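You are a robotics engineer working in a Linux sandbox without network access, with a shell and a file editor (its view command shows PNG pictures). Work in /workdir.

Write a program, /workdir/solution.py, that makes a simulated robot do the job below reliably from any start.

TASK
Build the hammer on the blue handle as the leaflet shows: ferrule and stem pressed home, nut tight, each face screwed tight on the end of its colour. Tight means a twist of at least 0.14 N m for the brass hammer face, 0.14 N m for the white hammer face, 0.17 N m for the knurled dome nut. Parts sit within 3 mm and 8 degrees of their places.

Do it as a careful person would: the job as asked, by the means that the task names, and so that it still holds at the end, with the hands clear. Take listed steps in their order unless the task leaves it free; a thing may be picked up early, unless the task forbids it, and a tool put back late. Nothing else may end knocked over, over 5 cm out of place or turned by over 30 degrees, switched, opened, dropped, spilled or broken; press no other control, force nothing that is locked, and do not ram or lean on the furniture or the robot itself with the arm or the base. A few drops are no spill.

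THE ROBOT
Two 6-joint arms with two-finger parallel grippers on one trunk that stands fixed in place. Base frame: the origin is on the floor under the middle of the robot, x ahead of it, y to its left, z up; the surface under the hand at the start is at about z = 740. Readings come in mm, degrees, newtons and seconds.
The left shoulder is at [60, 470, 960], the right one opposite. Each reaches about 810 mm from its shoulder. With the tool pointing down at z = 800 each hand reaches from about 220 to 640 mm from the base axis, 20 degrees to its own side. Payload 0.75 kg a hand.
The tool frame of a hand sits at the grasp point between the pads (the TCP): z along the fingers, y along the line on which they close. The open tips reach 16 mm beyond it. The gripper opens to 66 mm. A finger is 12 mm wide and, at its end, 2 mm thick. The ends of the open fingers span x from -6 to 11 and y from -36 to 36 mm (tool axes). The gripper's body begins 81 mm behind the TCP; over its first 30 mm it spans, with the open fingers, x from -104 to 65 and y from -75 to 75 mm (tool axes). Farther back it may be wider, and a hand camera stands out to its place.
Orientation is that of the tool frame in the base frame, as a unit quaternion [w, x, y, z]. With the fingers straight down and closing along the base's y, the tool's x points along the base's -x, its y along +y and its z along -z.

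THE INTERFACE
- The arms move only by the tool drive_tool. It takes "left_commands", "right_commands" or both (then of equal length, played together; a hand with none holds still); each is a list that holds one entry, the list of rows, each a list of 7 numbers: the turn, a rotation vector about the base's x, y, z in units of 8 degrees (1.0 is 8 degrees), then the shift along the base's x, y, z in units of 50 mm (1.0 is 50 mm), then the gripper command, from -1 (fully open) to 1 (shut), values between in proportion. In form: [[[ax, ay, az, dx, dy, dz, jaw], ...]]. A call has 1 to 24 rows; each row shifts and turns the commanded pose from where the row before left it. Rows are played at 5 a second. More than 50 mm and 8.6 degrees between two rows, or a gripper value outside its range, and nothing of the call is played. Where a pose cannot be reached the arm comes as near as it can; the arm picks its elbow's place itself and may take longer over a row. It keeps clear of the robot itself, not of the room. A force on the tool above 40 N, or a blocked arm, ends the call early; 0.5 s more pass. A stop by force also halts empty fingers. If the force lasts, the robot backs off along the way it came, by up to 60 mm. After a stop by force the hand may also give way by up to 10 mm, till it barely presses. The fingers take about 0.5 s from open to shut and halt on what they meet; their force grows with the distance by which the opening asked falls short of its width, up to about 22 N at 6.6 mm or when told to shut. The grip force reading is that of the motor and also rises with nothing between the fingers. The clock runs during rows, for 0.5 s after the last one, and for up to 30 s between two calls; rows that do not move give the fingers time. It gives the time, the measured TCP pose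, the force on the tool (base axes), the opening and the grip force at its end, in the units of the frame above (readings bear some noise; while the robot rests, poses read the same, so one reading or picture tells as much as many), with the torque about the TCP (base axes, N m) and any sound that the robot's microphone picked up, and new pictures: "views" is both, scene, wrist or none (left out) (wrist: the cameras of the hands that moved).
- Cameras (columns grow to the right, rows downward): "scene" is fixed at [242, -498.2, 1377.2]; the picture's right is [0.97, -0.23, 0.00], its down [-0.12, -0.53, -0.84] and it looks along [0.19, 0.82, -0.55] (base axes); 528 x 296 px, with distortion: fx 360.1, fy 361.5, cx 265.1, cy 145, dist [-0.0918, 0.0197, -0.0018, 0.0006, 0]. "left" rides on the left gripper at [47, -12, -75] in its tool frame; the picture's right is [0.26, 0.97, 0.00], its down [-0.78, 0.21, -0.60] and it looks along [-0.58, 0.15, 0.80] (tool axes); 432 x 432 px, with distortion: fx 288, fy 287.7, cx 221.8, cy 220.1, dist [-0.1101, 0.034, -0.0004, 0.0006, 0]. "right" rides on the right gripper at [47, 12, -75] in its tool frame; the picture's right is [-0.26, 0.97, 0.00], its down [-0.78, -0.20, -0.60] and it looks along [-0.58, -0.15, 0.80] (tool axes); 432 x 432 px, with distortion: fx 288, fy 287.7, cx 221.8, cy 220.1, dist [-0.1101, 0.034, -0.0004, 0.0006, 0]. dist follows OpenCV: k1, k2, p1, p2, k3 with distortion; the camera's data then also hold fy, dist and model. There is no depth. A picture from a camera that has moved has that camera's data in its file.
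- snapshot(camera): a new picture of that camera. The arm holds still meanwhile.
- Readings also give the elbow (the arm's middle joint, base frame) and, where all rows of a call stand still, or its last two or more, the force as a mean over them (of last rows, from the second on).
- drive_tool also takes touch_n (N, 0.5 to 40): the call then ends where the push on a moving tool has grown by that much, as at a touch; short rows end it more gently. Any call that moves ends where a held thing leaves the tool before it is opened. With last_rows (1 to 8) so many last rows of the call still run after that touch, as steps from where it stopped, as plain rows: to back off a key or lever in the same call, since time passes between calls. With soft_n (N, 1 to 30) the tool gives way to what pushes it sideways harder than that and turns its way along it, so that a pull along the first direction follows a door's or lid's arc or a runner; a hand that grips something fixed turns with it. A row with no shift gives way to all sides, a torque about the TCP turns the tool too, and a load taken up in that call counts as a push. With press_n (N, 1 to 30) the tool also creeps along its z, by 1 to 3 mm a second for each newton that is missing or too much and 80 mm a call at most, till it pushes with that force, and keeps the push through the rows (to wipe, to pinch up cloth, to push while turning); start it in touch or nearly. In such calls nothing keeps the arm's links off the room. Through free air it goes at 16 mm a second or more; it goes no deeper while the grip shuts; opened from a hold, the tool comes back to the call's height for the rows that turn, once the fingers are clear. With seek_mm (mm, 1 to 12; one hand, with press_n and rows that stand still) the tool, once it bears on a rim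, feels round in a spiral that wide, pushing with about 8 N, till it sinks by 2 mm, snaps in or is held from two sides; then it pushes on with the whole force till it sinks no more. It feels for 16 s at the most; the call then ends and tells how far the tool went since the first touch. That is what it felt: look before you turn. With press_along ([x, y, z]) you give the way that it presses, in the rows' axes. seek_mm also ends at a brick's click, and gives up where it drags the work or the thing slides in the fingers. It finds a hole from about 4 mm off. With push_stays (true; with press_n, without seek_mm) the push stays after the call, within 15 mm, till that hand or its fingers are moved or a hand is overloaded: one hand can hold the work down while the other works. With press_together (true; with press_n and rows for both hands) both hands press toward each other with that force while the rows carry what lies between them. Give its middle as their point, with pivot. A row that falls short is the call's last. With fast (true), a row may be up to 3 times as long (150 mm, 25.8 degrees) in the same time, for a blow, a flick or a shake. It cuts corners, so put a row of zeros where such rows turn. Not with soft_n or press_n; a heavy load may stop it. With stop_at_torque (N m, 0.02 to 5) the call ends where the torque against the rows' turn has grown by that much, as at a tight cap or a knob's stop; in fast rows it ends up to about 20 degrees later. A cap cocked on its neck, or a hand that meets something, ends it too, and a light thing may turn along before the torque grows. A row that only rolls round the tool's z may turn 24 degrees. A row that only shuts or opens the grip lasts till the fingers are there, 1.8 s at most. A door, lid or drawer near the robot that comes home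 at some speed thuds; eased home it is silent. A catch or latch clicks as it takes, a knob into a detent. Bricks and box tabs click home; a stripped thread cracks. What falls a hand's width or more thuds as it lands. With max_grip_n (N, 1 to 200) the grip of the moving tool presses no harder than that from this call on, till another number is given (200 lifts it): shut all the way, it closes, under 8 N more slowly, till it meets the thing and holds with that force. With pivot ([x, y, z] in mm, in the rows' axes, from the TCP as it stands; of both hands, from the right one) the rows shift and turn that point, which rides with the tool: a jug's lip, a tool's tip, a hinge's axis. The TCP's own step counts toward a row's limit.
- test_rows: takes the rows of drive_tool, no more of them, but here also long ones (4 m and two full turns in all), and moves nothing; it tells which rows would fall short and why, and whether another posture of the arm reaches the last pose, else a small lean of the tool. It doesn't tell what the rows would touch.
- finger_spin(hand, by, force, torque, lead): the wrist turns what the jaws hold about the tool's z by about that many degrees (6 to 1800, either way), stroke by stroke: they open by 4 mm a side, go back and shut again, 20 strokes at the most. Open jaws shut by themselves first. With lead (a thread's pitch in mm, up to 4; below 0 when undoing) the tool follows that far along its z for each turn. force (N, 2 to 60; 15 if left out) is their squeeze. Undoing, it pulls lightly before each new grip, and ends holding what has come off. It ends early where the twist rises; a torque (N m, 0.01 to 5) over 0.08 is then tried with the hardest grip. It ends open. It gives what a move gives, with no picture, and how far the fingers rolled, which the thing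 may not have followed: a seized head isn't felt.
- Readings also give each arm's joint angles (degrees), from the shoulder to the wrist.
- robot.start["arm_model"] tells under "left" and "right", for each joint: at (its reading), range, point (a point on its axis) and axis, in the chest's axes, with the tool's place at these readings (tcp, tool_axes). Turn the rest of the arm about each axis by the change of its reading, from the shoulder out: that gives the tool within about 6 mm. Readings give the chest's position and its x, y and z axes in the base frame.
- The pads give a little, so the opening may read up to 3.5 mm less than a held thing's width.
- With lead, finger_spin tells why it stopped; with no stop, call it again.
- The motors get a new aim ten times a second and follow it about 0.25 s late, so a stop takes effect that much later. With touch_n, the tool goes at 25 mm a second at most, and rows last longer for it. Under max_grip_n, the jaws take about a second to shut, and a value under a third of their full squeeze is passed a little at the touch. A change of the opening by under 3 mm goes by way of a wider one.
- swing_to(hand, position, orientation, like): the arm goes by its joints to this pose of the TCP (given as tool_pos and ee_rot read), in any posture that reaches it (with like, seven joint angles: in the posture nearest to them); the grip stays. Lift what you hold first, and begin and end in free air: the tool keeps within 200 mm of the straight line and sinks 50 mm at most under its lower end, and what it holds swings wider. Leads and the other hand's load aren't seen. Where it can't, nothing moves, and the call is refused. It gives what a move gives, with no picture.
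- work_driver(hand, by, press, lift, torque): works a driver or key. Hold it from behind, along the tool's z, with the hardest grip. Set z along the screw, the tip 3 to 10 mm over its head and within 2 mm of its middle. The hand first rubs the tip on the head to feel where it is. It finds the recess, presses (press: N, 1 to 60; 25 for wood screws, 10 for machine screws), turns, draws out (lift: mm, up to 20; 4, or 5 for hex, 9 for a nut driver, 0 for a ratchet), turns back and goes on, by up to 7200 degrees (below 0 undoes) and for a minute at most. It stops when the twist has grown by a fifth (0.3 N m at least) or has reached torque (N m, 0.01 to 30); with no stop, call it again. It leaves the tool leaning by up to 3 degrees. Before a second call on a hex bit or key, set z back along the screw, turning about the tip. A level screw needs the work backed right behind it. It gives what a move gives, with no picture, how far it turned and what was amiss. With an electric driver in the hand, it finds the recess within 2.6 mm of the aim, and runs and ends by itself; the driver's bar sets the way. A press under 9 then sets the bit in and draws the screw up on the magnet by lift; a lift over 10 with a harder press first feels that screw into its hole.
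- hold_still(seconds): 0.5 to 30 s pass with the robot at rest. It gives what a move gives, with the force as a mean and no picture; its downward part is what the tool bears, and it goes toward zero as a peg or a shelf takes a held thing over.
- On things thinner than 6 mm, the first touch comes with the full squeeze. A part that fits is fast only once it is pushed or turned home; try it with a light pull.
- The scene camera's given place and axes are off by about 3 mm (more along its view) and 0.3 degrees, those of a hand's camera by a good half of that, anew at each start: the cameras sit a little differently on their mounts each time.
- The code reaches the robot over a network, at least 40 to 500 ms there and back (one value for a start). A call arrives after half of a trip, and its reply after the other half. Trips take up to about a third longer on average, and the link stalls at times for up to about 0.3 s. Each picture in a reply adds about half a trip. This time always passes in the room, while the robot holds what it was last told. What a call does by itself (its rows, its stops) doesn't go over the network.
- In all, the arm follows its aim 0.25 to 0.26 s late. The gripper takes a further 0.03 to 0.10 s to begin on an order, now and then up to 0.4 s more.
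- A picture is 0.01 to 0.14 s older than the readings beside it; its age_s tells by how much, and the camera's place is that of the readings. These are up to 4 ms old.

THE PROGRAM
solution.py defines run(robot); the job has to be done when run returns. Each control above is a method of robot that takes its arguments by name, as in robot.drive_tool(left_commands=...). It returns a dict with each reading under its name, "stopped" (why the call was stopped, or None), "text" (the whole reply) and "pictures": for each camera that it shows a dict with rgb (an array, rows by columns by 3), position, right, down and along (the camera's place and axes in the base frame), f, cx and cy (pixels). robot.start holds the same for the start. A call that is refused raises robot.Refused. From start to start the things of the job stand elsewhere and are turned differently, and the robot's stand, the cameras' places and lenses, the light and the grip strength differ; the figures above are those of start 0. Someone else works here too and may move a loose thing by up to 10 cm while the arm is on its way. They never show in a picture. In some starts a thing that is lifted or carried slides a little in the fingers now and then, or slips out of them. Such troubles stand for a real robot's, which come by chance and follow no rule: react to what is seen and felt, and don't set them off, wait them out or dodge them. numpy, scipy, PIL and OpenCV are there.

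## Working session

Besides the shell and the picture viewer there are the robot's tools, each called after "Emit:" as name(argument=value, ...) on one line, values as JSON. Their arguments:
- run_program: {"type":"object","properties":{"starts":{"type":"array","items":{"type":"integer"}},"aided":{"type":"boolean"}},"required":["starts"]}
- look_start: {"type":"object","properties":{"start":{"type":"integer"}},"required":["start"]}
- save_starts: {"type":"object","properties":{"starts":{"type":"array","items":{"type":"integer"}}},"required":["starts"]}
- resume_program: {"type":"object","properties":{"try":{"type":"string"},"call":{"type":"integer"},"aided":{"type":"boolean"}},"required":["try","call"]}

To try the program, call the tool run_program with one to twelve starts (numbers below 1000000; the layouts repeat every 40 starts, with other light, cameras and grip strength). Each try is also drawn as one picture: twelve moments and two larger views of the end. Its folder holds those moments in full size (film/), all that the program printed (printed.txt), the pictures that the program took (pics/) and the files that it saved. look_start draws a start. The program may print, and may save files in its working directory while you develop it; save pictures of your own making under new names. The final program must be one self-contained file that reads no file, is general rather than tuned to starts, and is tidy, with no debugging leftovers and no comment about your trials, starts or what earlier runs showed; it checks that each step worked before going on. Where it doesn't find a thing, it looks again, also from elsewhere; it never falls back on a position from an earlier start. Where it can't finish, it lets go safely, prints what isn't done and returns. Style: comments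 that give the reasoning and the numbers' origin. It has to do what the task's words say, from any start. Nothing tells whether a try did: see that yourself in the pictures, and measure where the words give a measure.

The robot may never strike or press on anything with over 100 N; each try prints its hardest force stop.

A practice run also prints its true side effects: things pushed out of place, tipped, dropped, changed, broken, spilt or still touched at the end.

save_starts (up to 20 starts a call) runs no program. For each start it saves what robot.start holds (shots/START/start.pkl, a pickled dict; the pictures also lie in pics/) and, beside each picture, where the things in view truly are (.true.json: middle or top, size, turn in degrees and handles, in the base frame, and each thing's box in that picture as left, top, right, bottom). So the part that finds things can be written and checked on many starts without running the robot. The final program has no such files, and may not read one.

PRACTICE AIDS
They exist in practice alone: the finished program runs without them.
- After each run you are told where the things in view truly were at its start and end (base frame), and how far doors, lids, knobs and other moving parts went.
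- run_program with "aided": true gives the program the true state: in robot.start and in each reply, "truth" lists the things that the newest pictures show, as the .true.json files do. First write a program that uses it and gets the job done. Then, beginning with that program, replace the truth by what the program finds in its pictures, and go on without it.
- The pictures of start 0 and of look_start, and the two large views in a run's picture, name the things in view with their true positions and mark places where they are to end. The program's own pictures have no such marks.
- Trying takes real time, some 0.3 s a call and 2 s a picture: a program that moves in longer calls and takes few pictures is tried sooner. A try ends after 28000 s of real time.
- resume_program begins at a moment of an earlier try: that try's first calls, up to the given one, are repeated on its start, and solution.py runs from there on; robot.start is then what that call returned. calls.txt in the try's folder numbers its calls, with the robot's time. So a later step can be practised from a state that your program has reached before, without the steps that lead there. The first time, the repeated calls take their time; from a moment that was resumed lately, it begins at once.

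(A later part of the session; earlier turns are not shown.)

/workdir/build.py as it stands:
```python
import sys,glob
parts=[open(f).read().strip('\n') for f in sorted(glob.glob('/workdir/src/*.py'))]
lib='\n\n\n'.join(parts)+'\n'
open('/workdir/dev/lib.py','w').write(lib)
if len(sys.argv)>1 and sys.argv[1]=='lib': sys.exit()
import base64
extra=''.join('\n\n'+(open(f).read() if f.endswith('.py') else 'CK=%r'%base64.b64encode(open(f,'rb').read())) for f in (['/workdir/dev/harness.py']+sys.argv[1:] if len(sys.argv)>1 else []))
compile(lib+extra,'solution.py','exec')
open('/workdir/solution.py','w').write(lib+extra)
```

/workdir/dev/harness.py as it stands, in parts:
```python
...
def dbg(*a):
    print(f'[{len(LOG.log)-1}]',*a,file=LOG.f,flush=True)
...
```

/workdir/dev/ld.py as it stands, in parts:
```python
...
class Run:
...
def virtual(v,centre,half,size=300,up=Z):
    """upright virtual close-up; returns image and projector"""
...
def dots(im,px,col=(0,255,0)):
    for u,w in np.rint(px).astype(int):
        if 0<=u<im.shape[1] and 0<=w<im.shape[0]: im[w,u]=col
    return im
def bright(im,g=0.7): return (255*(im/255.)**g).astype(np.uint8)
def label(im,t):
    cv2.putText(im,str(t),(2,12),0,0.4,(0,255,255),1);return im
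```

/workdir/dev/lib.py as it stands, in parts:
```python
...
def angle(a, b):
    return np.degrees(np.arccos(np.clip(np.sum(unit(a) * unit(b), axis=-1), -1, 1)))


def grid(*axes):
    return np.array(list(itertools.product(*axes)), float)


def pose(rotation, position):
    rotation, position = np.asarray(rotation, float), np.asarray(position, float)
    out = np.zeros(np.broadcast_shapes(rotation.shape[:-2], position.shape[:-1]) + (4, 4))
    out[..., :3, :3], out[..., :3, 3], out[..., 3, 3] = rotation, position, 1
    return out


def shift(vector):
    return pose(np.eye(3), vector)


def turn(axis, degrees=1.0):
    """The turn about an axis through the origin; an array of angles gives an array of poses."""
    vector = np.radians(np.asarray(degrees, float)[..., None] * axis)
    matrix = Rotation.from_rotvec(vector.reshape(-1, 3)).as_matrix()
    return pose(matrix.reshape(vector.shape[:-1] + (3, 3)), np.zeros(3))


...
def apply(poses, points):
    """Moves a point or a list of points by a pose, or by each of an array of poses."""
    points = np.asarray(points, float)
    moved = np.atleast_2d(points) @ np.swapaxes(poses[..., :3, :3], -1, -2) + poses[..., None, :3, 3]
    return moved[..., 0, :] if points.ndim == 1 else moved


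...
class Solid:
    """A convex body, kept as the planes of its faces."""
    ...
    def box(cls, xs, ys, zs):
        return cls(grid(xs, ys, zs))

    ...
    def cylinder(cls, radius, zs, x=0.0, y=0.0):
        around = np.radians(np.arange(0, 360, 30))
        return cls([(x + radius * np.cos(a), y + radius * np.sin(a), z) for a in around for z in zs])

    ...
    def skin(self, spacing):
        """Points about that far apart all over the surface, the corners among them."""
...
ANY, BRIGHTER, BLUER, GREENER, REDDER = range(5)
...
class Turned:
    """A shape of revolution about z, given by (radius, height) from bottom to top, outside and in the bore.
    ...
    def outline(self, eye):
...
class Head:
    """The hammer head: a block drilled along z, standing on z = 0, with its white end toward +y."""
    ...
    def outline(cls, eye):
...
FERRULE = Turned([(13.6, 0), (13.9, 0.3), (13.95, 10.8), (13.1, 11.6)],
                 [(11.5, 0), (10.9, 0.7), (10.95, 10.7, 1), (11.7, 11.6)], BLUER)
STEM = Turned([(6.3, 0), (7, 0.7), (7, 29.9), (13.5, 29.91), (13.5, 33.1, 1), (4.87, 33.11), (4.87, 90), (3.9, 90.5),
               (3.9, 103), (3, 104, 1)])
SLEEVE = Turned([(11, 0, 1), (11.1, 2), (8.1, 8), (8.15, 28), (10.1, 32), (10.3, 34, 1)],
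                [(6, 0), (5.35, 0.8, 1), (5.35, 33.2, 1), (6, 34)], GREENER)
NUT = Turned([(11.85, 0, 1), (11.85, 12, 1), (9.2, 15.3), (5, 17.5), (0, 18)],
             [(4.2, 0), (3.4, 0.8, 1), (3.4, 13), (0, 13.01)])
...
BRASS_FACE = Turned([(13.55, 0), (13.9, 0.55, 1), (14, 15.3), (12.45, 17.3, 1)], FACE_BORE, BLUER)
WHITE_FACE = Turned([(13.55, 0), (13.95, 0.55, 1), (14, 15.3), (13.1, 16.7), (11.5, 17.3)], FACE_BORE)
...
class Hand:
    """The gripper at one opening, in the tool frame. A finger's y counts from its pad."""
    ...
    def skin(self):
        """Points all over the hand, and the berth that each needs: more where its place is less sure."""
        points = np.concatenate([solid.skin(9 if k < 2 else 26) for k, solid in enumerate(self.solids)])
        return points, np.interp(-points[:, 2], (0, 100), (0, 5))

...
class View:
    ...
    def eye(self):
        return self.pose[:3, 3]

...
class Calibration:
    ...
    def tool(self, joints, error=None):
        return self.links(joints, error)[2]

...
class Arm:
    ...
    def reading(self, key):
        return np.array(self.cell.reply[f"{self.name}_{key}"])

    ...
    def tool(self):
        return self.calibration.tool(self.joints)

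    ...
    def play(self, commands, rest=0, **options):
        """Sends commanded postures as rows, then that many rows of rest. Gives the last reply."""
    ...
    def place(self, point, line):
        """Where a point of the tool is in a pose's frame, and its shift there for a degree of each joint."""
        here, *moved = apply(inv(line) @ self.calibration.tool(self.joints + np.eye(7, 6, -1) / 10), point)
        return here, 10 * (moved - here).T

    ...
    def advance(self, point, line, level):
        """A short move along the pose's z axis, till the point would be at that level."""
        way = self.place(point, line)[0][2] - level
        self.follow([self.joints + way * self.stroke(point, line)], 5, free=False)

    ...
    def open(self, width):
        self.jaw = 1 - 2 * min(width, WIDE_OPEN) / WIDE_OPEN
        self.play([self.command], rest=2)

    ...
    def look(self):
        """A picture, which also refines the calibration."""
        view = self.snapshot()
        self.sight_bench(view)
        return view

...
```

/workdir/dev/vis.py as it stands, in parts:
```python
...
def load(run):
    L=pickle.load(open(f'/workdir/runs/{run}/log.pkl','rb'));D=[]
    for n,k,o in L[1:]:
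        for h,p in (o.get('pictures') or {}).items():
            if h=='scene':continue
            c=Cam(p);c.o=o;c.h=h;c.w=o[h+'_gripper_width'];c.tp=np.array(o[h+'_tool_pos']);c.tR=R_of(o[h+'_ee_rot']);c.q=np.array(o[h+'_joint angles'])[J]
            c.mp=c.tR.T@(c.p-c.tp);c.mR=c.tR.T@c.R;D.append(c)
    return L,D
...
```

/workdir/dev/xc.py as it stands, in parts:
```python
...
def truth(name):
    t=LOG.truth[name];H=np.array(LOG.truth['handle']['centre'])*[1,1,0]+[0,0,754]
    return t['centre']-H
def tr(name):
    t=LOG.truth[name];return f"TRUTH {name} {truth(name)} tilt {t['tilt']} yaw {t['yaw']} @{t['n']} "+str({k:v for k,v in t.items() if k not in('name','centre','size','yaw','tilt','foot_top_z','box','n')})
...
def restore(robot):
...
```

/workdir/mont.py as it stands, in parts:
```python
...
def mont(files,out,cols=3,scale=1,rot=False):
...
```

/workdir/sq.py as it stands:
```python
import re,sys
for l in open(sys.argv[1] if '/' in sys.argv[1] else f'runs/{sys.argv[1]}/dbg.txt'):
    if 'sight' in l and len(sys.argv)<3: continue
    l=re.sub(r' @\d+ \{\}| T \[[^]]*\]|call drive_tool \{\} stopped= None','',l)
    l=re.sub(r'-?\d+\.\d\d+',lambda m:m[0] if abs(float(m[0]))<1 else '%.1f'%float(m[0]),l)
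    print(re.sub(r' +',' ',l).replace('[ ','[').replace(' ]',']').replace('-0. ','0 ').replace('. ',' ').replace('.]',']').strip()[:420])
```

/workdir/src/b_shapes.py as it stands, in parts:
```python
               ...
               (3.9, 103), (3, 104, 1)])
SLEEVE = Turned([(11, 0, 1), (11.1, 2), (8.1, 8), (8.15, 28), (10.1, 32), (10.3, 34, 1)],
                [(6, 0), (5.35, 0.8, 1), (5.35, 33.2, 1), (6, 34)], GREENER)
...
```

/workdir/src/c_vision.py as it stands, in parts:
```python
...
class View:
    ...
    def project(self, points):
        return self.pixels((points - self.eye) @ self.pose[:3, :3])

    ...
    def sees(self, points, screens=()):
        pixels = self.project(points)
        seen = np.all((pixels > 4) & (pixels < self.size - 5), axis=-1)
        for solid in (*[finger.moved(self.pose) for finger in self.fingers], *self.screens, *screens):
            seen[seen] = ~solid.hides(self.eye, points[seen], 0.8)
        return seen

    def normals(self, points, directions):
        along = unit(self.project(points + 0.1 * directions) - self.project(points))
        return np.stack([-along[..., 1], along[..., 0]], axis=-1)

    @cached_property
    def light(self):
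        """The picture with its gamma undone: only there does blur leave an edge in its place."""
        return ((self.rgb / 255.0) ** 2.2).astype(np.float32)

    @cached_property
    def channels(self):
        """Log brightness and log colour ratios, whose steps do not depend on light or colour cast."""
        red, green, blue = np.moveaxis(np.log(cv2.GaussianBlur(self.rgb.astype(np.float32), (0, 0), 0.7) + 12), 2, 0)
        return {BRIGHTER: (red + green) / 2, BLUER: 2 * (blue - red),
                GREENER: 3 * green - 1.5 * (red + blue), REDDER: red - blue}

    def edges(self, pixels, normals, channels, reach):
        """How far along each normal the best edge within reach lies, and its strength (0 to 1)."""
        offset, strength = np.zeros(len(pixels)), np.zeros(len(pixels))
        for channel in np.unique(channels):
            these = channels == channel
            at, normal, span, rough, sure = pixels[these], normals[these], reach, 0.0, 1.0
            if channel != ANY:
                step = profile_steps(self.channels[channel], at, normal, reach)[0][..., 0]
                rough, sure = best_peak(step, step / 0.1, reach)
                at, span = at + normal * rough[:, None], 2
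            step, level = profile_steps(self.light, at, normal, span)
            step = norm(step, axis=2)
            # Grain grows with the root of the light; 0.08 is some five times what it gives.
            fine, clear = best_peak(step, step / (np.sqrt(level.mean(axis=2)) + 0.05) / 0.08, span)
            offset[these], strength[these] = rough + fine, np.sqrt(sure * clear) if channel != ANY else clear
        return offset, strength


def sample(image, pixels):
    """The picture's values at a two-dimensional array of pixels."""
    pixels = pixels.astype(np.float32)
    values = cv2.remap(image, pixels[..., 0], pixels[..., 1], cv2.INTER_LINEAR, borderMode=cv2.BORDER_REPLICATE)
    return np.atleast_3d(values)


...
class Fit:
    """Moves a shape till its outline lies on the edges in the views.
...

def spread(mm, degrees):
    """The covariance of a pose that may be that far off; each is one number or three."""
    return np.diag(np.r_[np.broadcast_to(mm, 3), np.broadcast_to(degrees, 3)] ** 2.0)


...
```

View /workdir/runs/023_start21/film.png

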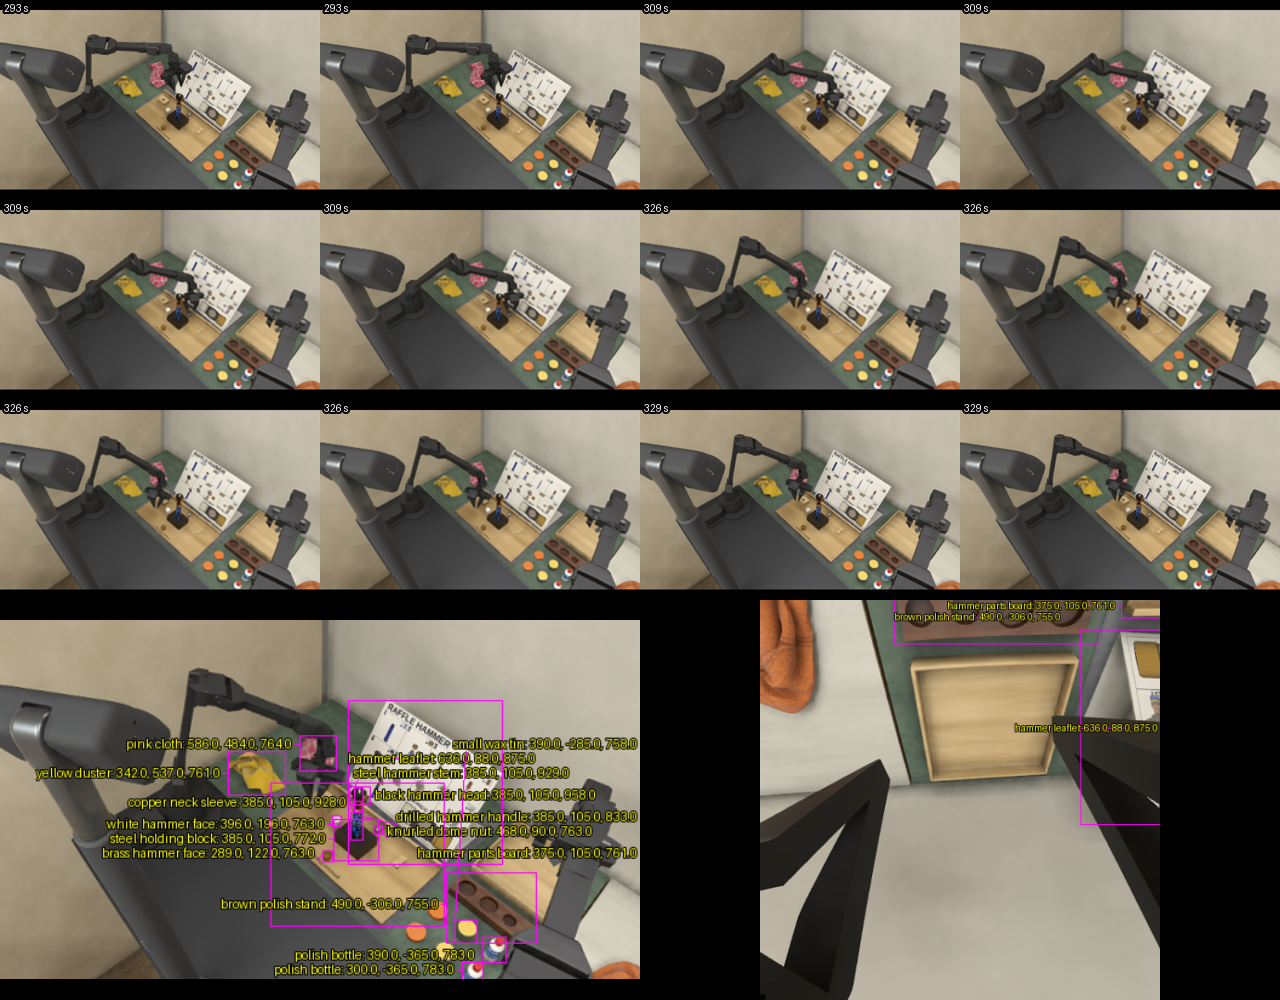

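```bash
cd /workdir
cat > src/f_parts.py <<'E'
# --------------------------------------------------------------------------------------- parts

class Part:
    """A part of the hammer.

    seat: its pose on the handle. ledges: how far before the seat it can catch on an edge.
    hold: the height and the width of the part where the pads meet it, and how far beyond the TCP that is.
    pose: where it was last seen or left; None while that is unknown.
    """

    def __init__(self, name, shape, seat, ledges, hold, snaps=False, torque=0.0, solids=None):
        self.name, self.shape, self.seat, self.ledges, self.snaps, self.torque = name, shape, seat, ledges, snaps, torque
        self.hold, self.width, self.depth = hold[0] * Z, hold[1], hold[2]
        self.solids = solids or [Solid.cylinder(shape.radius, (0, shape.length))]
        self.skin = np.concatenate([solid.skin(8) for solid in self.solids])
        self.round = isinstance(shape, Turned)
        self.approach = 35 + shape.length - hold[0]  # from so far off the fingertips are well clear of it
        self.pose, self.mounted = None, False

    def grip(self, pitch, deeper=0.0):
        """The part's pose in a hand that leans by the pitch from its axis: 0 is from above, 180 from below.

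        A part that is to be screwed lies near the axis of the wrist's roll, any other in the pads' middle.
        """
        pitch = np.asarray(pitch, float)
        aside = np.where((pitch == 0) & (self.torque > 0), 0.8, Hand.PAD_X)
        at = aside[..., None] * X + (self.depth - np.asarray(deeper))[..., None] * Z
        return shift(at) @ turn(Y, 180 + pitch) @ shift(-self.hold)


def make_parts():
    """The parts in the leaflet's order. Each seat is the top of what comes before."""
    stem = [Solid.cylinder(7, (0, 30)), Solid.cylinder(13.5, (30, 33)), Solid.cylinder(5, (33, 104))]
    head = [Solid.box((-14, 14), (-25, 25), (0, 26)), Solid.box((-4, 4), (-32, 32), (9, 17))]
    white_end, brass_end = (shift(190.7 * Z) @ end @ shift(Head.SEAT * Z) for end in Head.ends)
    return [Part("ferrule", FERRULE, shift(141.5 * Z), [12], (5.8, 27.9, 12.7), snaps=True),
            Part("stem", STEM, shift(123.6 * Z), [30], (43, 9.8, 11), snaps=True, solids=stem),
            Part("sleeve", SLEEVE, shift(156.7 * Z), [71, 57], (22, 16.3, 8)),
            Part("head", Head, shift(190.7 * Z), [37, 23], (13, 28, 7), solids=head),
            Part("nut", NUT, shift(216.7 * Z), [11], (6, 23.7, 12.5), torque=0.17),
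            Part("brass face", BRASS_FACE, brass_end, [7.3], (8.7, 28, 10.5), torque=0.14),
            Part("white face", WHITE_FACE, white_end, [7.3], (8.7, 28, 10.5), torque=0.14)]
E
grep -h "stopped= [^N]" runs/*/dbg.txt | cut -c1-260 | sort | uniq | head; grep -h "call " runs/0[12]*/dbg.txt | sed 's/.*stopped= //' | sed 's/[0-9]\+/N/g' | cut -c1-200 | sort | uniq -c | sort -rn | head -20; python3 - <<'E'
import pickle
log,notes=pickle.load(open('/workdir/runs/020_start21/log.pkl','rb'))
for n,k,o in log:
    if 'snap' in o['text']: print(o.keys());print(o['text']);break
E
```

```text
[32]    call swing_to {'hand': 'left', 'position': [313.86696727413135, 207.38444049798017, 757.5226955455948], 'orientation': [-0.026533872399831578, 0.28349505234369937, 0.958282072837254, 0.02493948256978485], 'like': [45.8, 22.7, 0.0, 111.5, -2.1, 41.6, 15
[33]    call swing_to {'hand': 'left', 'position': [295.48066854982386, 224.55482927881155, 734.6182564718974], 'orientation': [-0.06771235817982656, 0.28685018435611725, 0.9544539652346984, 0.04636417293934451], 'like': [45.8, 22.9, 0.0, 111.6, -2.1, 40.4, 15
[34]    call swing_to {'hand': 'left', 'position': [276.02735799229816, 243.42723057081128, 715.02660447062], 'orientation': [-0.10870569940312753, 0.2762565388584961, 0.9523906869198292, 0.06940731318511505], 'like': [45.8, 23.1, 0.0, 111.5, -2.2, 40.1, 14.9]
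[35]    call swing_to {'hand': 'left', 'position': [257.2728437164735, 267.5839352623609, 694.16172755324], 'orientation': [-0.15317260020899007, 0.27213131980937855, 0.945688354116971, 0.09031188300305157], 'like': [46.1, 23.3, 0.0, 111.5, -2.2, 39.6, 15.0]} 
[36]    call swing_to {'hand': 'left', 'position': [233.8928465125933, 291.57748699390976, 678.2543787768886], 'orientation': [-0.1996521892253037, 0.2627446329786521, 0.9366353227911013, 0.11755225764938129], 'like': [46.0, 23.4, 0.0, 111.5, -1.9, 38.9, 14.6]
[37]    call swing_to {'hand': 'left', 'position': [209.56720347829008, 316.52792510850446, 667.8171027771797], 'orientation': [-0.24888452559501315, 0.2523800913397319, 0.9239874508797303, 0.1435547736282981], 'like': [46.1, 23.6, 0.0, 111.3, -2.0, 38.6, 14.6
[38]    call swing_to {'hand': 'left', 'position': [184.0099303446087, 341.6570827045607, 661.6620380907669], 'orientation': [-0.2980712421244669, 0.24094235108828974, 0.9079794209962873, 0.16933307154147878], 'like': [46.1, 23.7, 0.0, 111.2, -2.2, 38.5, 14.7]
     19 None the left forearm leant on something, up to N N
     17 None stops so far: N, the hardest at N N
     14 None heard: snap
      7 stopped (left hand): the force on the tool passed its limit at N N (the readings are from after the stop); the commanded pose is now the measured one stops so far: N, the hardest at N N | stopped (lef
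      7 [N] Traceback (most recent call last):
      5 None heard: pop
      2 None heard: thud | stops so far: N, the hardest at N N
      1 None heard: thud
      1 None heard: snap, thud
      1 None heard: snap, snap
dict_keys(['stopped', 'text', 'time_s', 'left_tool_pos', 'left_ee_rot', 'left_ft_force', 'left_mean force', 'left_torque', 'left_gripper_width', 'left_grasp_force', 'left_joint angles', 'left_elbow', 'right_tool_pos', 'right_ee_rot', 'right_ft_force', 'right_mean force', 'right_torque', 'right_gripper_width', 'right_grasp_force', 'right_joint angles', 'right_elbow', "left joints allow a turn about the tool's z of", 'chest position', 'chest axes', 'heard', 'truth', 'pictures'])
time_s: 110.6
left_tool_pos: [381.5, 101.8, 914.8]
left_ee_rot: [-0.006, 0.713, 0.701, -0.027]
left_ft_force: [-4.4, 5.8, 3.4]
left_mean force: [-4.08, 5.49, 3.19]
left_torque: [-0.03, -0.15, 0.04]
left_gripper_width: 26.4
left_grasp_force: 33.4
left_joint angles: [47.6, 29.8, 0.0, 74.9, 3.2, 75.9, -44.2]
left_elbow: [196.0, 321.9, 1190.9]
right_tool_pos: [453.4, -367.3, 1097.0]
right_ee_rot: [0.132, -0.128, 0.983, 0.015]
right_ft_force: [3.3, 0.0, -0.2]
right_mean force: [2.1, 0.89, 0.24]
right_torque: [-0.01, 0.06, -0.05]
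right_gripper_width: 66.0
right_grasp_force: 0.0
right_joint angles: [14.8, -0.8, 0.0, 85.2, -0.3, 80.3, 0.0]
right_elbow: [113.8, -456.0, 1260.8]
left joints allow a turn about the tool's z of: [130.0, -220.0]
chest position: [-0.1, -0.1, 959.9]
chest axes: [[1.0, 0.0, 0.0], [0.0, 1.0, 0.0], [0.0, 0.0, 1.0]]
heard: snap
```

```bash
cd /workdir && python3 - <<'E'
s=open('src/c_vision.py').read()
s=s.replace('''    def edges(self, pixels, normals, channels, reach):''','''    @cached_property
    def contours(self):
        """Each pixel's edge as a vector up to 1 long, at twice the angle of its normal, so that signs drop out."""
        root = cv2.GaussianBlur(np.sqrt(self.light), (0, 0), 0.8)
        across, down = cv2.Sobel(root, -1, 1, 0) / 8, cv2.Sobel(root, -1, 0, 1) / 8
        doubled = np.dstack([(across ** 2 - down ** 2).sum(axis=2), 2 * (across * down).sum(axis=2)])
        size = norm(doubled, axis=2)
        # Set against grain and against its strongest neighbour, so a strong edge is no wider than a weak one.
        return doubled / (cv2.dilate(size, np.ones((3, 3))) + 0.015 ** 2)[..., None]

    def edges(self, pixels, normals, channels, reach):''')
s=s.replace('''def spread(mm, degrees):''','''def scan(shape, poses, offsets, views, blur=1.0):
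    """For each pose, shifted by each offset: how well the shape's outline lies along contours (up to 1)."""
    scores, counts = np.zeros((len(poses), len(offsets))), np.full((len(poses), 1), 10.0)
    for view in views:
        contours = cv2.GaussianBlur(view.contours, (0, 0), blur)
        for k, start in enumerate(poses):
            points, directions, _ = shape.outline(apply(inv(start), view.eye))
            points, directions = apply(start, points), directions @ start[:3, :3].T
            seen = view.sees(points)
            if seen.any():
                u, v = view.normals(points[seen], directions[seen]).T
                found = sample(contours, view.project(points[seen] + offsets[:, None]))
                scores[k] += found[..., 0] @ (u * u - v * v) + found[..., 1] @ (2 * u * v)
                counts[k] += seen.sum()
    return scores / counts


def peaks(scores, poses, offsets, count):
    """The best poses of a scan that differ from one another by 3 mm or 12 degrees."""
    found = []
    for flat in np.argsort(-scores, axis=None)[:400]:
        candidate = shift(offsets[flat % len(offsets)]) @ poses[flat // len(offsets)]
        if all(norm((candidate - other)[:3] * (10, 10, 10, 1)) > 3 for other in found):
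            found.append(candidate)
            if len(found) == count:
                break
    return found


def spread(mm, degrees):''')
open('src/c_vision.py','w').write(s)
E
python3 build.py lib; cat > t.py <<'E'
from dev.ld import *
import time
PS={p.name:p for p in make_parts()}
OLD={'ferrule':(7.5,11),'stem':(43,11),'sleeve':(22,8),'head':(13,7),'nut':(7.5,11)}
ims=[]
for rn in ('019_start13','019_start6','019_start21','020_start21','020_start61'):
    r=Run(rn);H=None
    for o in r.log:
        for t in o[2].get('truth') or []:
            if t['name']=='drilled hammer handle' and H is None: H=np.array(t['centre'])*[1,1,0]+[0,0,754]
    for n in r.notes:
        if n['kind']!='fit': continue
        v=r.view(n['views'][0]);p=PS[n['name']]
        if abs(v.opening-p.width)>4 or p.name not in v.truth: continue
        t0=time.time()
        T=v.tool;h,d=OLD[p.name]
        pitch=0
        g=shift([3,0,d])@turn(Y,180)@shift(-h*Z) if p.round else inv(T)@n['pose']
        pivot=T@shift(apply(g,h*Z))
        poses=pivot@turn(Y,np.arange(-30,31,6))@inv(pivot)@T@g
        off=grid(np.arange(-8,8.1,.7),[0],np.arange(-5,25 if p.name=='stem' else 10,.7))@T[:3,:3].T
        sc=scan(p.shape,poses,off,[v])
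        fits=[Fit(p.shape,P,[v],spread((2,0.5,2),(3,6,2)),(4,3,2,2),pivot=pivot) for P in peaks(sc,poses,off,4)]
        f=max(fits,key=lambda f:f.support)
        e=(apply(f.pose,Z*p.shape.length/2)-(v.truth[p.name]['centre']-H))@T[:3,:3]
        print(rn[-2:],v.n,p.name,'sc %.2f'%sc.max(),[round(float(x.support),2) for x in fits],'err',e.round(1),'tilt %.1f'%angle(f.pose[:3,2],Z),v.truth[p.name]['tilt'],'%.2fs'%(time.time()-t0))
        if p.name in('sleeve','nut'):
            im,pr=virtual(v,apply(f.pose,Z*p.shape.length/2),22,330);im=bright(im);ims.append(label(dots(im,pr(apply(f.pose,p.shape.outline(apply(inv(f.pose),v.eye))[0]))),v.n))
mont(ims[:],'v/a.png',5,1,0)
E
rm -f v/*; python3 t.py
```

```text
13 38 ferrule sc 0.40 [0.87, 0.74, 0.87, 0.87] err [-0.4  0.5 -0.1] tilt 0.2 0 0.09s
13 40 ferrule sc 0.43 [0.94, 0.94, 0.66, 0.93] err [-0.3 -0.5 -0.5] tilt 0.4 1 0.08s
13 61 stem sc 0.34 [0.76, 0.56, 0.55, 0.51] err [-0.9 -0.8 -1.5] tilt 0.6 1 0.14s
13 63 stem sc 0.39 [0.51, 0.43, 0.48, 0.77] err [ 0.3 -0.2 -1.1] tilt 0.8 1 0.12s
13 86 sleeve sc 0.34 [0.54, 0.54, 0.42, 0.35] err [ 1.8 -0.7 -2. ] tilt 0.3 1 0.07s
13 88 sleeve sc 0.35 [0.59, 0.59, 0.39, 0.41] err [ 1.9  1.3 -3.5] tilt 0.8 1 0.08s
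t6 36 ferrule sc 0.45 [0.95, 0.95, 0.67, 0.95] err [-0.1 -0.5 -0.4] tilt 0.7 0 0.09s
t6 38 ferrule sc 0.42 [0.95, 0.72, 0.95, 0.95] err [ 0.4 -0.1 -0.4] tilt 0.2 0 0.08s
t6 57 stem sc 0.37 [0.8, 0.53, 0.4, 0.69] err [ 0.5  0.2 -0.5] tilt 0.4 0 0.16s
t6 59 stem sc 0.33 [0.74, 0.39, 0.52, 0.52] err [ 0.4 -0.3 -1.6] tilt 0.7 1 0.16s
t6 81 sleeve sc 0.35 [0.5, 0.48, 0.49, 0.4] err [ 1.7 -0.9 -2.3] tilt 0.3 0 0.07s
t6 83 sleeve sc 0.31 [0.6, 0.6, 0.61, 0.45] err [ 1.5 -0.8 -2. ] tilt 0.8 0 0.07s
21 38 ferrule sc 0.44 [0.88, 0.88, 0.68, 0.87] err [-0.6  0.4 -0.5] tilt 1.2 1 0.08s
21 40 ferrule sc 0.45 [0.85, 0.85, 0.6, 0.85] err [-0.6  0.4 -1.1] tilt 0.7 1 0.09s
21 87 sleeve sc 0.33 [0.44, 0.46, 0.43, 0.35] err [ 1.5 -0.4 -3.8] tilt 0.9 0 0.08s
21 89 sleeve sc 0.34 [0.47, 0.48, 0.45, 0.36] err [ 0.5 -0.2 -1.4] tilt 1.5 1 0.08s
21 39 ferrule sc 0.43 [0.9, 0.89, 0.89, 0.66] err [-0.3  0.4 -0.9] tilt 1.6 1 0.09s
21 41 ferrule sc 0.45 [0.89, 0.88, 0.88, 0.63] err [-0.4 -0.1 -0.9] tilt 0.4 1 0.09s
21 71 stem sc 0.34 [0.7, 0.65, 0.5, 0.61] err [-0.1  0.7 -1.6] tilt 0.0 1 0.16s
21 73 stem sc 0.34 [0.39, 0.66, 0.42, 0.7] err [-0.1  0.5 -1.2] tilt 2.3 2 0.16s
21 106 sleeve sc 0.35 [0.5, 0.5, 0.39, 0.5] err [ 1.7 -0.7 -4.1] tilt 0.9 0 0.08s
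21 109 sleeve sc 0.37 [0.58, 0.58, 0.57, 0.48] err [ 0.8 -0.1 -3.6] tilt 0.9 1 0.09s
21 129 head sc 0.31 [0.61, 0.62, 0.61, 0.52] err [-0.1  0.4 -1.4] tilt 3.5 92 0.19s
21 131 head sc 0.23 [0.67, 0.66, 0.66, 0.56] err [-0.6  0.4 -0.6] tilt 0.7 90 0.19s
21 152 nut sc 0.28 [0.84, 0.83, 0.72, 0.49] err [-0.7  0.6 -0.6] tilt 0.3 1 0.06s
21 154 nut sc 0.30 [0.72, 0.73, 0.71, 0.74] err [-0.8  0.8 -0.9] tilt 1.4 1 0.06s
21 173 nut sc 0.33 [0.81, 0.78, 0.6, 0.63] err [ 0.   0.8 -0.4] tilt 21.1 26 0.06s
61 37 ferrule sc 0.41 [0.9, 0.9, 0.84, 0.9] err [-0.6  0.1 -0.4] tilt 1.4 1 0.09s
61 39 ferrule sc 0.41 [0.91, 0.91, 0.63, 0.91] err [-0.2 -0.1 -1. ] tilt 0.4 0 0.09s
61 70 stem sc 0.31 [0.74, 0.48, 0.53, 0.47] err [-0.1 -0.1 -0.9] tilt 1.0 1 0.16s
61 72 stem sc 0.33 [0.4, 0.42, 0.53, 0.44] err [-4.2  0.6  9.1] tilt 3.6 3 0.16s
61 108 sleeve sc 0.33 [0.49, 0.49, 0.36, 0.42] err [ 1.8 -0.2 -2.6] tilt 0.8 0 0.08s
61 111 sleeve sc 0.32 [0.6, 0.6, 0.59, 0.42] err [ 0.5 -0.6 -2.5] tilt 0.6 1 0.08s
61 133 head sc 0.30 [0.68, 0.68, 0.68, 0.55] err [ 0.  -0.2 -1.3] tilt 3.2 91 0.20s
61 135 head sc 0.28 [0.69, 0.69, 0.7, 0.49] err [-0.6 -0.8 -0.6] tilt 0.4 88 0.20s
```

View /workdir/v/a.png

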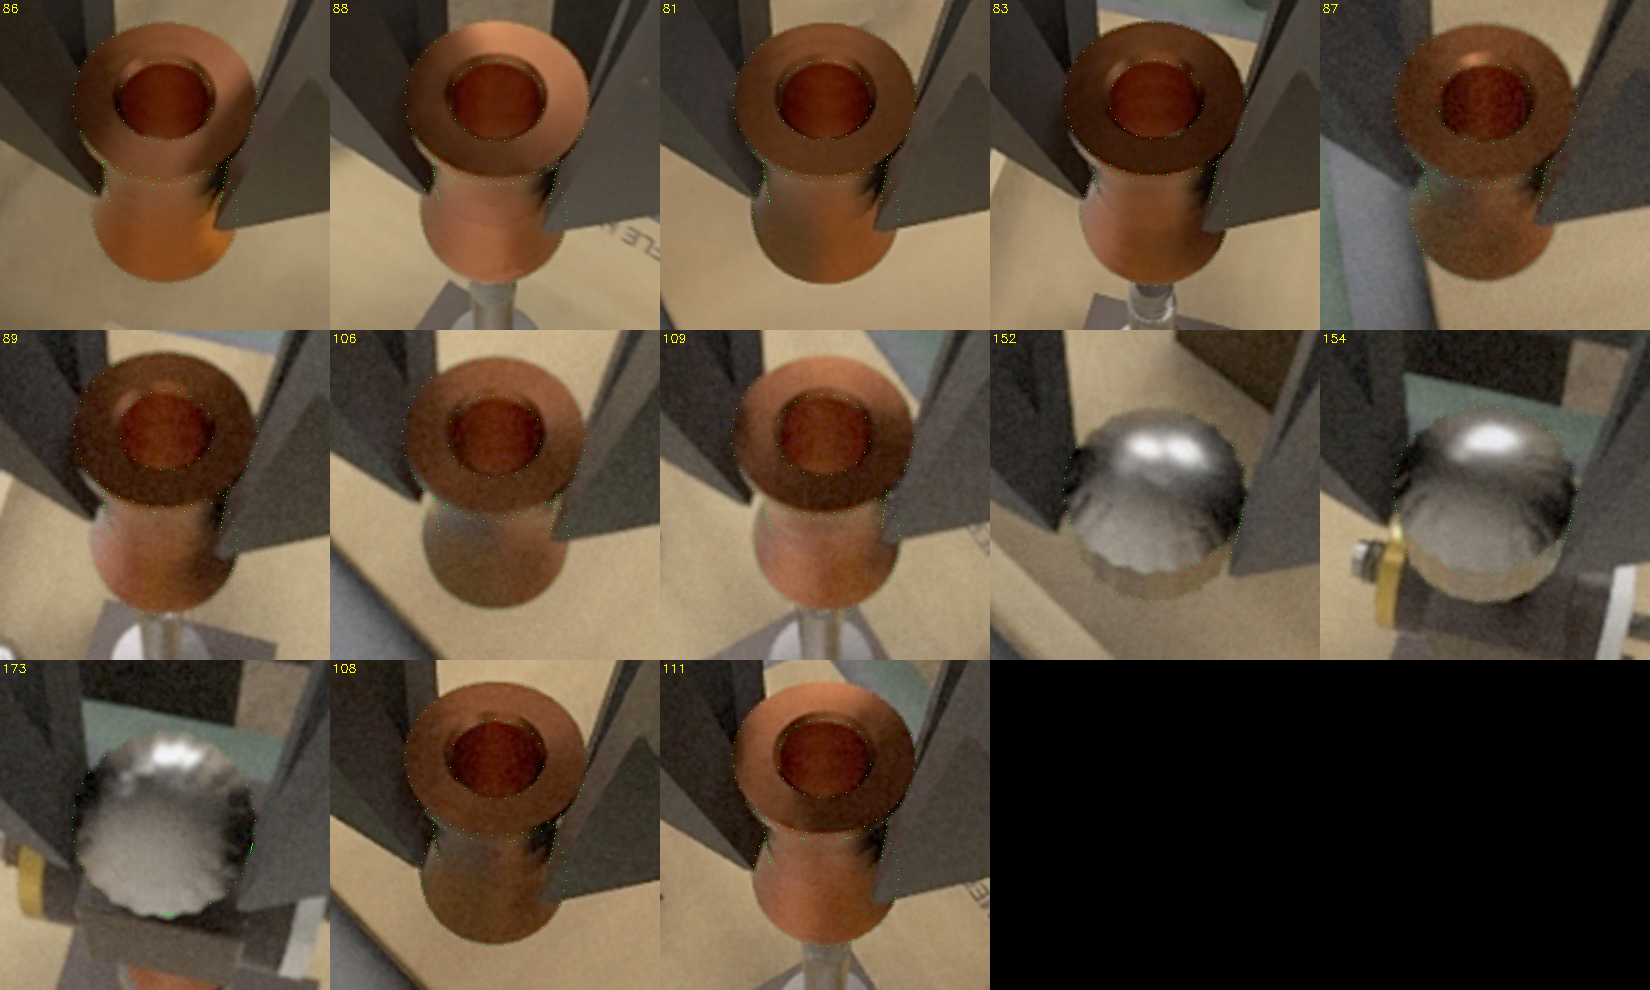

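```bash
cd /workdir && cat > t.py <<'E'
from dev.ld import *
from scipy.optimize import minimize
data=[]
for rn in ('019_start13','019_start6','019_start21','020_start21','020_start61'):
    r=Run(rn);H=None
    for o in r.log:
        for t in o[2].get('truth') or []:
            if t['name']=='drilled hammer handle' and H is None: H=np.array(t['centre'])*[1,1,0]+[0,0,754]
    for n in r.notes:
        if n['kind']!='fit' or n['name']!='sleeve': continue
        v=r.view(n['views'][0])
        if abs(v.opening-16.3)>4: continue
        data.append((v,v.truth['sleeve']['centre']-H+0.7*Z))
def shape(x,ch=ANY):
    return Turned([(x[0],0,1),(x[0],x[1]),(x[2],x[3]),(x[2],x[4]),(x[5],x[6]),(x[5],34,1)],[(x[7]+.7,0),(x[7],.8,1),(x[7],33.2,1),(x[7]+.7,34)],ch)
def ev(x,ch=ANY,show=False):
    sh=shape(x,ch);S=[];E=[]
    for v,c in data:
        f=Fit(sh,shift(c-17*Z),[v],spread(2,2),(4,2,2),pivot=shift(c));S.append(f.support);E.append((apply(f.pose,17*Z)-c)@v.tool[:3,:3])
    if show: print(np.round(x,2),np.round(S,2),np.mean(E,0),np.std(E,0))
    return -np.mean(S)+0.02*norm(np.mean(E,0))**2
x=np.array([11.5,2,8.5,8,28,10.55,32,5.5]);ev(x,GREENER,1);b=ev(x,ANY,1)
st=np.array([.15,.7,.3,1.5,1.5,.1,.7,.1])
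for it in range(3):
    for i in range(8):
        for s in(1,-1):
            y=x.copy();y[i]+=s*st[i];c=ev(y)
            if c<b-0.002: x,b=y,c;break
    ev(x,ANY,1)
E
python3 t.py
```

```text
[11.5   2.    8.5   8.   28.   10.55 32.    5.5 ] [0.58 0.59 0.54 0.61 0.47 0.49 0.48 0.6  0.45 0.65] [ 0.18 -0.06 -0.22] [0.48 0.57 0.75]
[11.5   2.    8.5   8.   28.   10.55 32.    5.5 ] [0.74 0.63 0.74 0.76 0.62 0.7  0.72 0.73 0.69 0.72] [ 0.24 -0.05 -0.32] [0.45 0.58 0.53]
[11.65  2.7   8.5   9.5  28.   10.65 32.    5.4 ] [0.76 0.71 0.76 0.8  0.66 0.75 0.73 0.77 0.71 0.74] [-0.13  0.06  0.34] [0.49 0.56 0.49]
[11.65  2.7   8.5  11.   28.   10.65 32.    5.3 ] [0.76 0.73 0.77 0.81 0.65 0.77 0.74 0.79 0.69 0.76] [-0.13  0.07  0.33] [0.48 0.57 0.52]
[11.65  2.7   8.5  11.   28.   10.65 32.    5.2 ] [0.75 0.73 0.76 0.81 0.65 0.79 0.75 0.8  0.69 0.76] [-0.13  0.08  0.3 ] [0.48 0.58 0.5 ]
```

```bash
cd /workdir && python3 - <<'E'
s=open('src/b_shapes.py').read()
a=s.index('SLEEVE = ');b=s.index('NUT = ')
s=s[:a]+'''SLEEVE = Turned([(11.6, 0, 1), (11.6, 2.7), (8.5, 10), (8.5, 28), (10.6, 32), (10.6, 34, 1)],
                [(6, 0), (5.35, 0.8, 1), (5.35, 33.2, 1), (6, 34)])
'''+s[b:]
open('src/b_shapes.py','w').write(s)
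E
sed -i 's/(22, 16.3, 8)/(20, 17, 9)/' src/f_parts.py
python3 sq.py 020_start61 | sed -n '/\[3[5-9]\]/,/\[6[2-3]\]/p' | cut -c1-170; python3 sq.py 020_start21 | sed -n '/\[4[1-9]\]/,/\[6[2-3]\]/p' | cut -c1-170
```

```text
[35] shut left w 26.2 F [-3.2 5.1 4.6] part [-22.7 -91.4 -1.1] ax [-0.01 0.03 57.3]
[37] inhand [-0.4 0.14 -1.4 -0.57 -0.58 0] 112 0.86 centre [-24.4 -89.6 50.9] tilt 0.3 TRUTH ferrule [-24 -89 51] tilt 1 yaw 17.0
[37] lifted left w 26.2 F [-0.6 -0.2 -5.5] part [-24.4 -89.6 45.1] ax [0.18 -0.27 57.3]
[37] choose gap 26.0 [-47.7 29.4 76.3 -3.0 73.7 43.1]
[39] inhand [-0.05 0.05 -0.16 0.4 0.91 -0] 111 0.91 centre [0.83 -1.4 184.9] tilt 0.3 TRUTH ferrule [1 -1 184] tilt 0 yaw 32.0
[41] hover left w 26.2 F [3.8 -3.5 2.3] part [0.07 0.04 158.1] ax [-0.05 -0.12 57.3]
[42] peck ferrule 0 [-0.6 1.1 -4.3] 2.3
[43] seat left w 26.2 F [-5.6 5.6 4.4] part [-0.92 1.6 142.4] ax [1.1 -1.6 57.3]
[44] eased left w 26.2 F [1.3 -2.3 0] part [-0.13 1.6 142.3] ax [1.1 -1.6 57.3]
[44] checkpoint 44
[45] push 2 [0.23 1.6 0.62] 3.9
[46] push 0 [0.45 1.6 0.91] 2.2
[47] push 4 [0.15 1.7 0.61] 4.1
[48] push 0 [0.48 1.6 0.83] -0.3
[49] push 6 [0.79 1.5 0.42] 7.9
[50] push 0 [1.1 1.5 0.74] -0.2
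[51] push 8 [1.1 0.69 0.19] 13.3
[52] push 0 [0.97 0.83 0.53] 0.1
[53] push 12 [0.7 0.37 0.16] 13.7
[54] push 0 [0.64 0.92 0.6] 0.2
[55] push 18 [0.45 -0.29 -0.01] 21.3
[56] push 0 [-0.04 0.49 0.64] -0.9
[57] heard: snap
[57] push 4 [0.29 0.13 0.32] 5.1
[58] heard: pop
[58] push 0 [0.94 -0.29 0.74] 0.2
[59] open left w 42.3 F [0.5 0 -1.2] tool [0.54 -3.9 159.1]
[61] TRUTH ferrule [1 0 147] tilt 0 yaw 32.0
[61] choose gap 11.9 [-34.0 22.5 111.5 -3.2 44.9 26.9]
[63] seen stem [0.93 -0.58 -1.0 0.01 -0.04 -0] 0.8152599588300042
[41] inhand [-0.13 0.05 3.4 0.3 -0.34 0] 111 0.89 centre [1.5 -1.1 181.9] tilt 0.4 TRUTH ferrule [2 -1 181] tilt 1 yaw 33.0
[43] hover left w 26.4 F [-0.9 1 1.9] part [-0.19 0.2 157.8] ax [0.2 0.22 57.3]
[44] peck ferrule 0 [-2.1 1.6 -5.5] -0.3
[45] heard: snap
[45] seat left w 26.4 F [-4.4 5.8 3.4] part [-1.4 2.1 141.8] ax [1.2 -1.3 57.3]
[46] eased left w 26.4 F [-0.3 -0.2 -4] part [-1.0 2.4 141.9] ax [1.2 -1.5 57.3]
[46] checkpoint 46
[47] push 2 [-0.45 1.7 0.25] 3.9
[48] push 0 [-0.25 1.2 0.2] 2.7
[49] push 4 [-0.35 1.1 0.1] 6.7
[50] push 0 [-0.43 1.7 0.34] -1.1
[51] push 6 [-0.43 1.5 0.04] 6.4
[52] push 0 [-0.55 2.1 0.25] 0.8
[53] push 8 [-0.31 1.4 -0.07] 11.2
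[54] push 0 [-0.63 2.1 0.25] -1.6
[55] push 12 [-0.63 1.4 -0.31] 14.9
[56] push 0 [-0.8 1.7 0.03] -0.3
[57] push 18 [-0.77 1.4 -1.6] 17.6
[58] push 0 [-0.89 1.6 -1.6] -0.3
[59] push 4 [-0.66 1.3 -1.8] 7.7
[60] push 0 [-1.3 1.7 -1.5] -3.2
[61] open left w 42.2 F [-0.2 0 -1.4] tool [-0.61 -2.2 160.6]
[63] TRUTH ferrule [0 0 147] tilt 0 yaw 36.0
```

```bash
cd /workdir && cat > dev/x6.py <<'E'
def main(robot):
    cell=restore(robot);a,R=cell.arms;pt=a.grip[:3,3];W=shift(141.5*Z)
    def show(t): dbg(t,a.place(pt,W)[0],np.degrees((a.tool@a.grip)[:2,2]),a.reading('ft_force')[2])
    def push(f): a.push(pt,W,f);show(f'push {f}')
    push(7)
    e=np.eye(6)[5]
    for d in (8,-16,16,-8):
        a.play([a.command+e*d/2,a.command+e*d],rest=1);show(f'roll {d}')
    push(0);push(4);push(0)
    a.look();dbg(tr('ferrule'),tr('handle'))
    a.advance(pt,W,6);show('pull');a.look();dbg(tr('ferrule'),tr('handle'))
    for k in range(3):
        a.advance(pt,W,-5);show('seat');push(0)
        a.advance(pt,W,6);show('pull');a.look();dbg(tr('ferrule'),tr('handle'))
E
python3 build.py runs/020_start61/ck44.pkl dev/xc.py dev/x6.py
```

```text
(no output)
```

Emit:
resume_program(try="020_start61", call=44, aided=true)

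```text
start 61: the program ran to its end; ended at 141 s after 23 calls; force stops 0; side effects: hammer ferrule is still touched; picture: runs/024_start61/film.png
truly, at the start (base frame, mm): copper neck sleeve middle [299.0, 323.0, 771.0], turned 120.0 degrees; black hammer head middle [427.0, -30.0, 775.0], turned 107.0 degrees; hammer ferrule middle [363.0, 14.0, 760.0], turned 17.0 degrees; steel hammer stem middle [379.0, 248.0, 806.0], turned -43.0 degrees; knurled dome nut middle [469.0, 90.0, 763.0], turned -26.0 degrees; brass hammer face middle [289.0, 122.0, 763.0], turned -101.0 degrees; white hammer face middle [396.0, 196.0, 763.0], turned 157.0 degrees; drilled hammer handle middle [385.0, 105.0, 833.0], turned -90.0 degrees; steel holding block middle [385.0, 105.0, 772.0], turned -90.0 degrees; hammer parts board middle [375.0, 105.0, 761.0], turned -90.0 degrees; orange tin lid middle [390.0, -198.0, 747.0], turned -90.0 degrees; orange tin lid middle [300.0, -198.0, 747.0], turned -90.0 degrees; yellow duster middle [343.0, 537.0, 761.0], its own corners [[388.0, 429.0, 741.0], [382.0, 508.0, 741.0], [291.0, 626.0, 743.0], [341.0, 446.0, 750.0]], 19% lying open; hammer leaflet middle [636.0, 88.0, 875.0], turned -93.0 degrees; small wax tin middle [390.0, -285.0, 758.0], turned -90.0 degrees; small wax tin middle [300.0, -285.0, 758.0], turned -90.0 degrees
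truly, at the end (base frame, mm): copper neck sleeve middle [299.0, 323.0, 771.0], turned 120.0 degrees; black hammer head middle [427.0, -30.0, 775.0], turned 107.0 degrees; hammer ferrule middle [386.0, 105.0, 906.0], turned 32.0 degrees; steel hammer stem middle [379.0, 248.0, 806.0], turned -43.0 degrees; knurled dome nut middle [469.0, 90.0, 763.0], turned -26.0 degrees; brass hammer face middle [289.0, 122.0, 763.0], turned -101.0 degrees; white hammer face middle [396.0, 196.0, 763.0], turned 157.0 degrees; drilled hammer handle middle [385.0, 105.0, 834.0], turned -89.0 degrees; steel holding block middle [385.0, 105.0, 772.0], turned -90.0 degrees; hammer parts board middle [375.0, 105.0, 761.0], turned -90.0 degrees; hammer leaflet middle [636.0, 88.0, 875.0], turned -93.0 degrees; polish bottle middle [390.0, -365.0, 783.0], turned -90.0 degrees; orange tin lid middle [390.0, -198.0, 747.0], turned -90.0 degrees; brown polish stand middle [490.0, -306.0, 755.0], turned -90.0 degrees; orange tin lid middle [300.0, -198.0, 747.0], turned -90.0 degrees; small wax tin middle [390.0, -285.0, 758.0], turned -90.0 degrees
calls 24 real 57 cpu 1
```

```bash
cd /workdir && python3 sq.py 024_start61 | cut -c1-170
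```

```text
[1] push 7 [0.52 1.1 0.37] [0.82 -1.3] 11.9
[2] roll 8 [0.76 0.63 0.33] [0.83 -1.3] 13.6
[3] roll -16 [-0.31 0.78 0.44] [0.99 -1.2] 7.9
[4] roll 16 [0.5 2.1 0.32] [0.86 -1.7] 9.0
[5] roll -8 [0.67 0.97 0.39] [0.74 -1.4] 11.2
[6] push 0 [1 0.61 0.67] [0.58 -1.3] 0.1
[7] push 4 [0.52 0.07 0.66] [0.5 -1.2] 7.0
[8] push 0 [0.12 0.31 0.87] [0.58 -1.3] -1.0
[9] TRUTH ferrule [0 -1 147] tilt 1 yaw 32.0 TRUTH handle [0 0 80] tilt 0 yaw -90.0
[10] pull [1.5 -0.97 5.8] [-0.04 -0.6] -1.6
[11] TRUTH ferrule [2 -1 152] tilt 1 yaw 32.0 TRUTH handle [0 0 80] tilt 1 yaw -90.0
[12] seat [0.45 0.12 0.27] [0.42 -1.3] 5.2
[13] push 0 [0.76 -0.31 0.46] [0.34 -1.2] 1.0
[14] pull [1.7 -0.7 7.3] [-0.38 -0.62] -0.1
[15] TRUTH ferrule [2 -1 154] tilt 1 yaw 32.0 TRUTH handle [0 0 80] tilt 1 yaw -90.0
[16] seat [0.64 -0.33 0.33] [0.35 -1.2] 5.6
[17] push 0 [1.1 -0.68 0.53] [0.11 -1.1] 0.8
[18] pull [1.4 -1.9 6.7] [-0.28 -0.37] -0.2
[19] TRUTH ferrule [1 -1 153] tilt 1 yaw 32.0 TRUTH handle [0 0 80] tilt 1 yaw -90.0
[20] seat [0.31 -0.44 0.44] [0.35 -1.2] 4.5
[21] push 0 [-0.2 0.43 0.67] [0.51 -1.4] -1.9
[22] pull [0.76 -0.51 5.9] [-0.05 -0.95] -1.5
[23] TRUTH ferrule [1 0 152] tilt 0 yaw 32.0 TRUTH handle [0 0 80] tilt 0 yaw -89.0
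```

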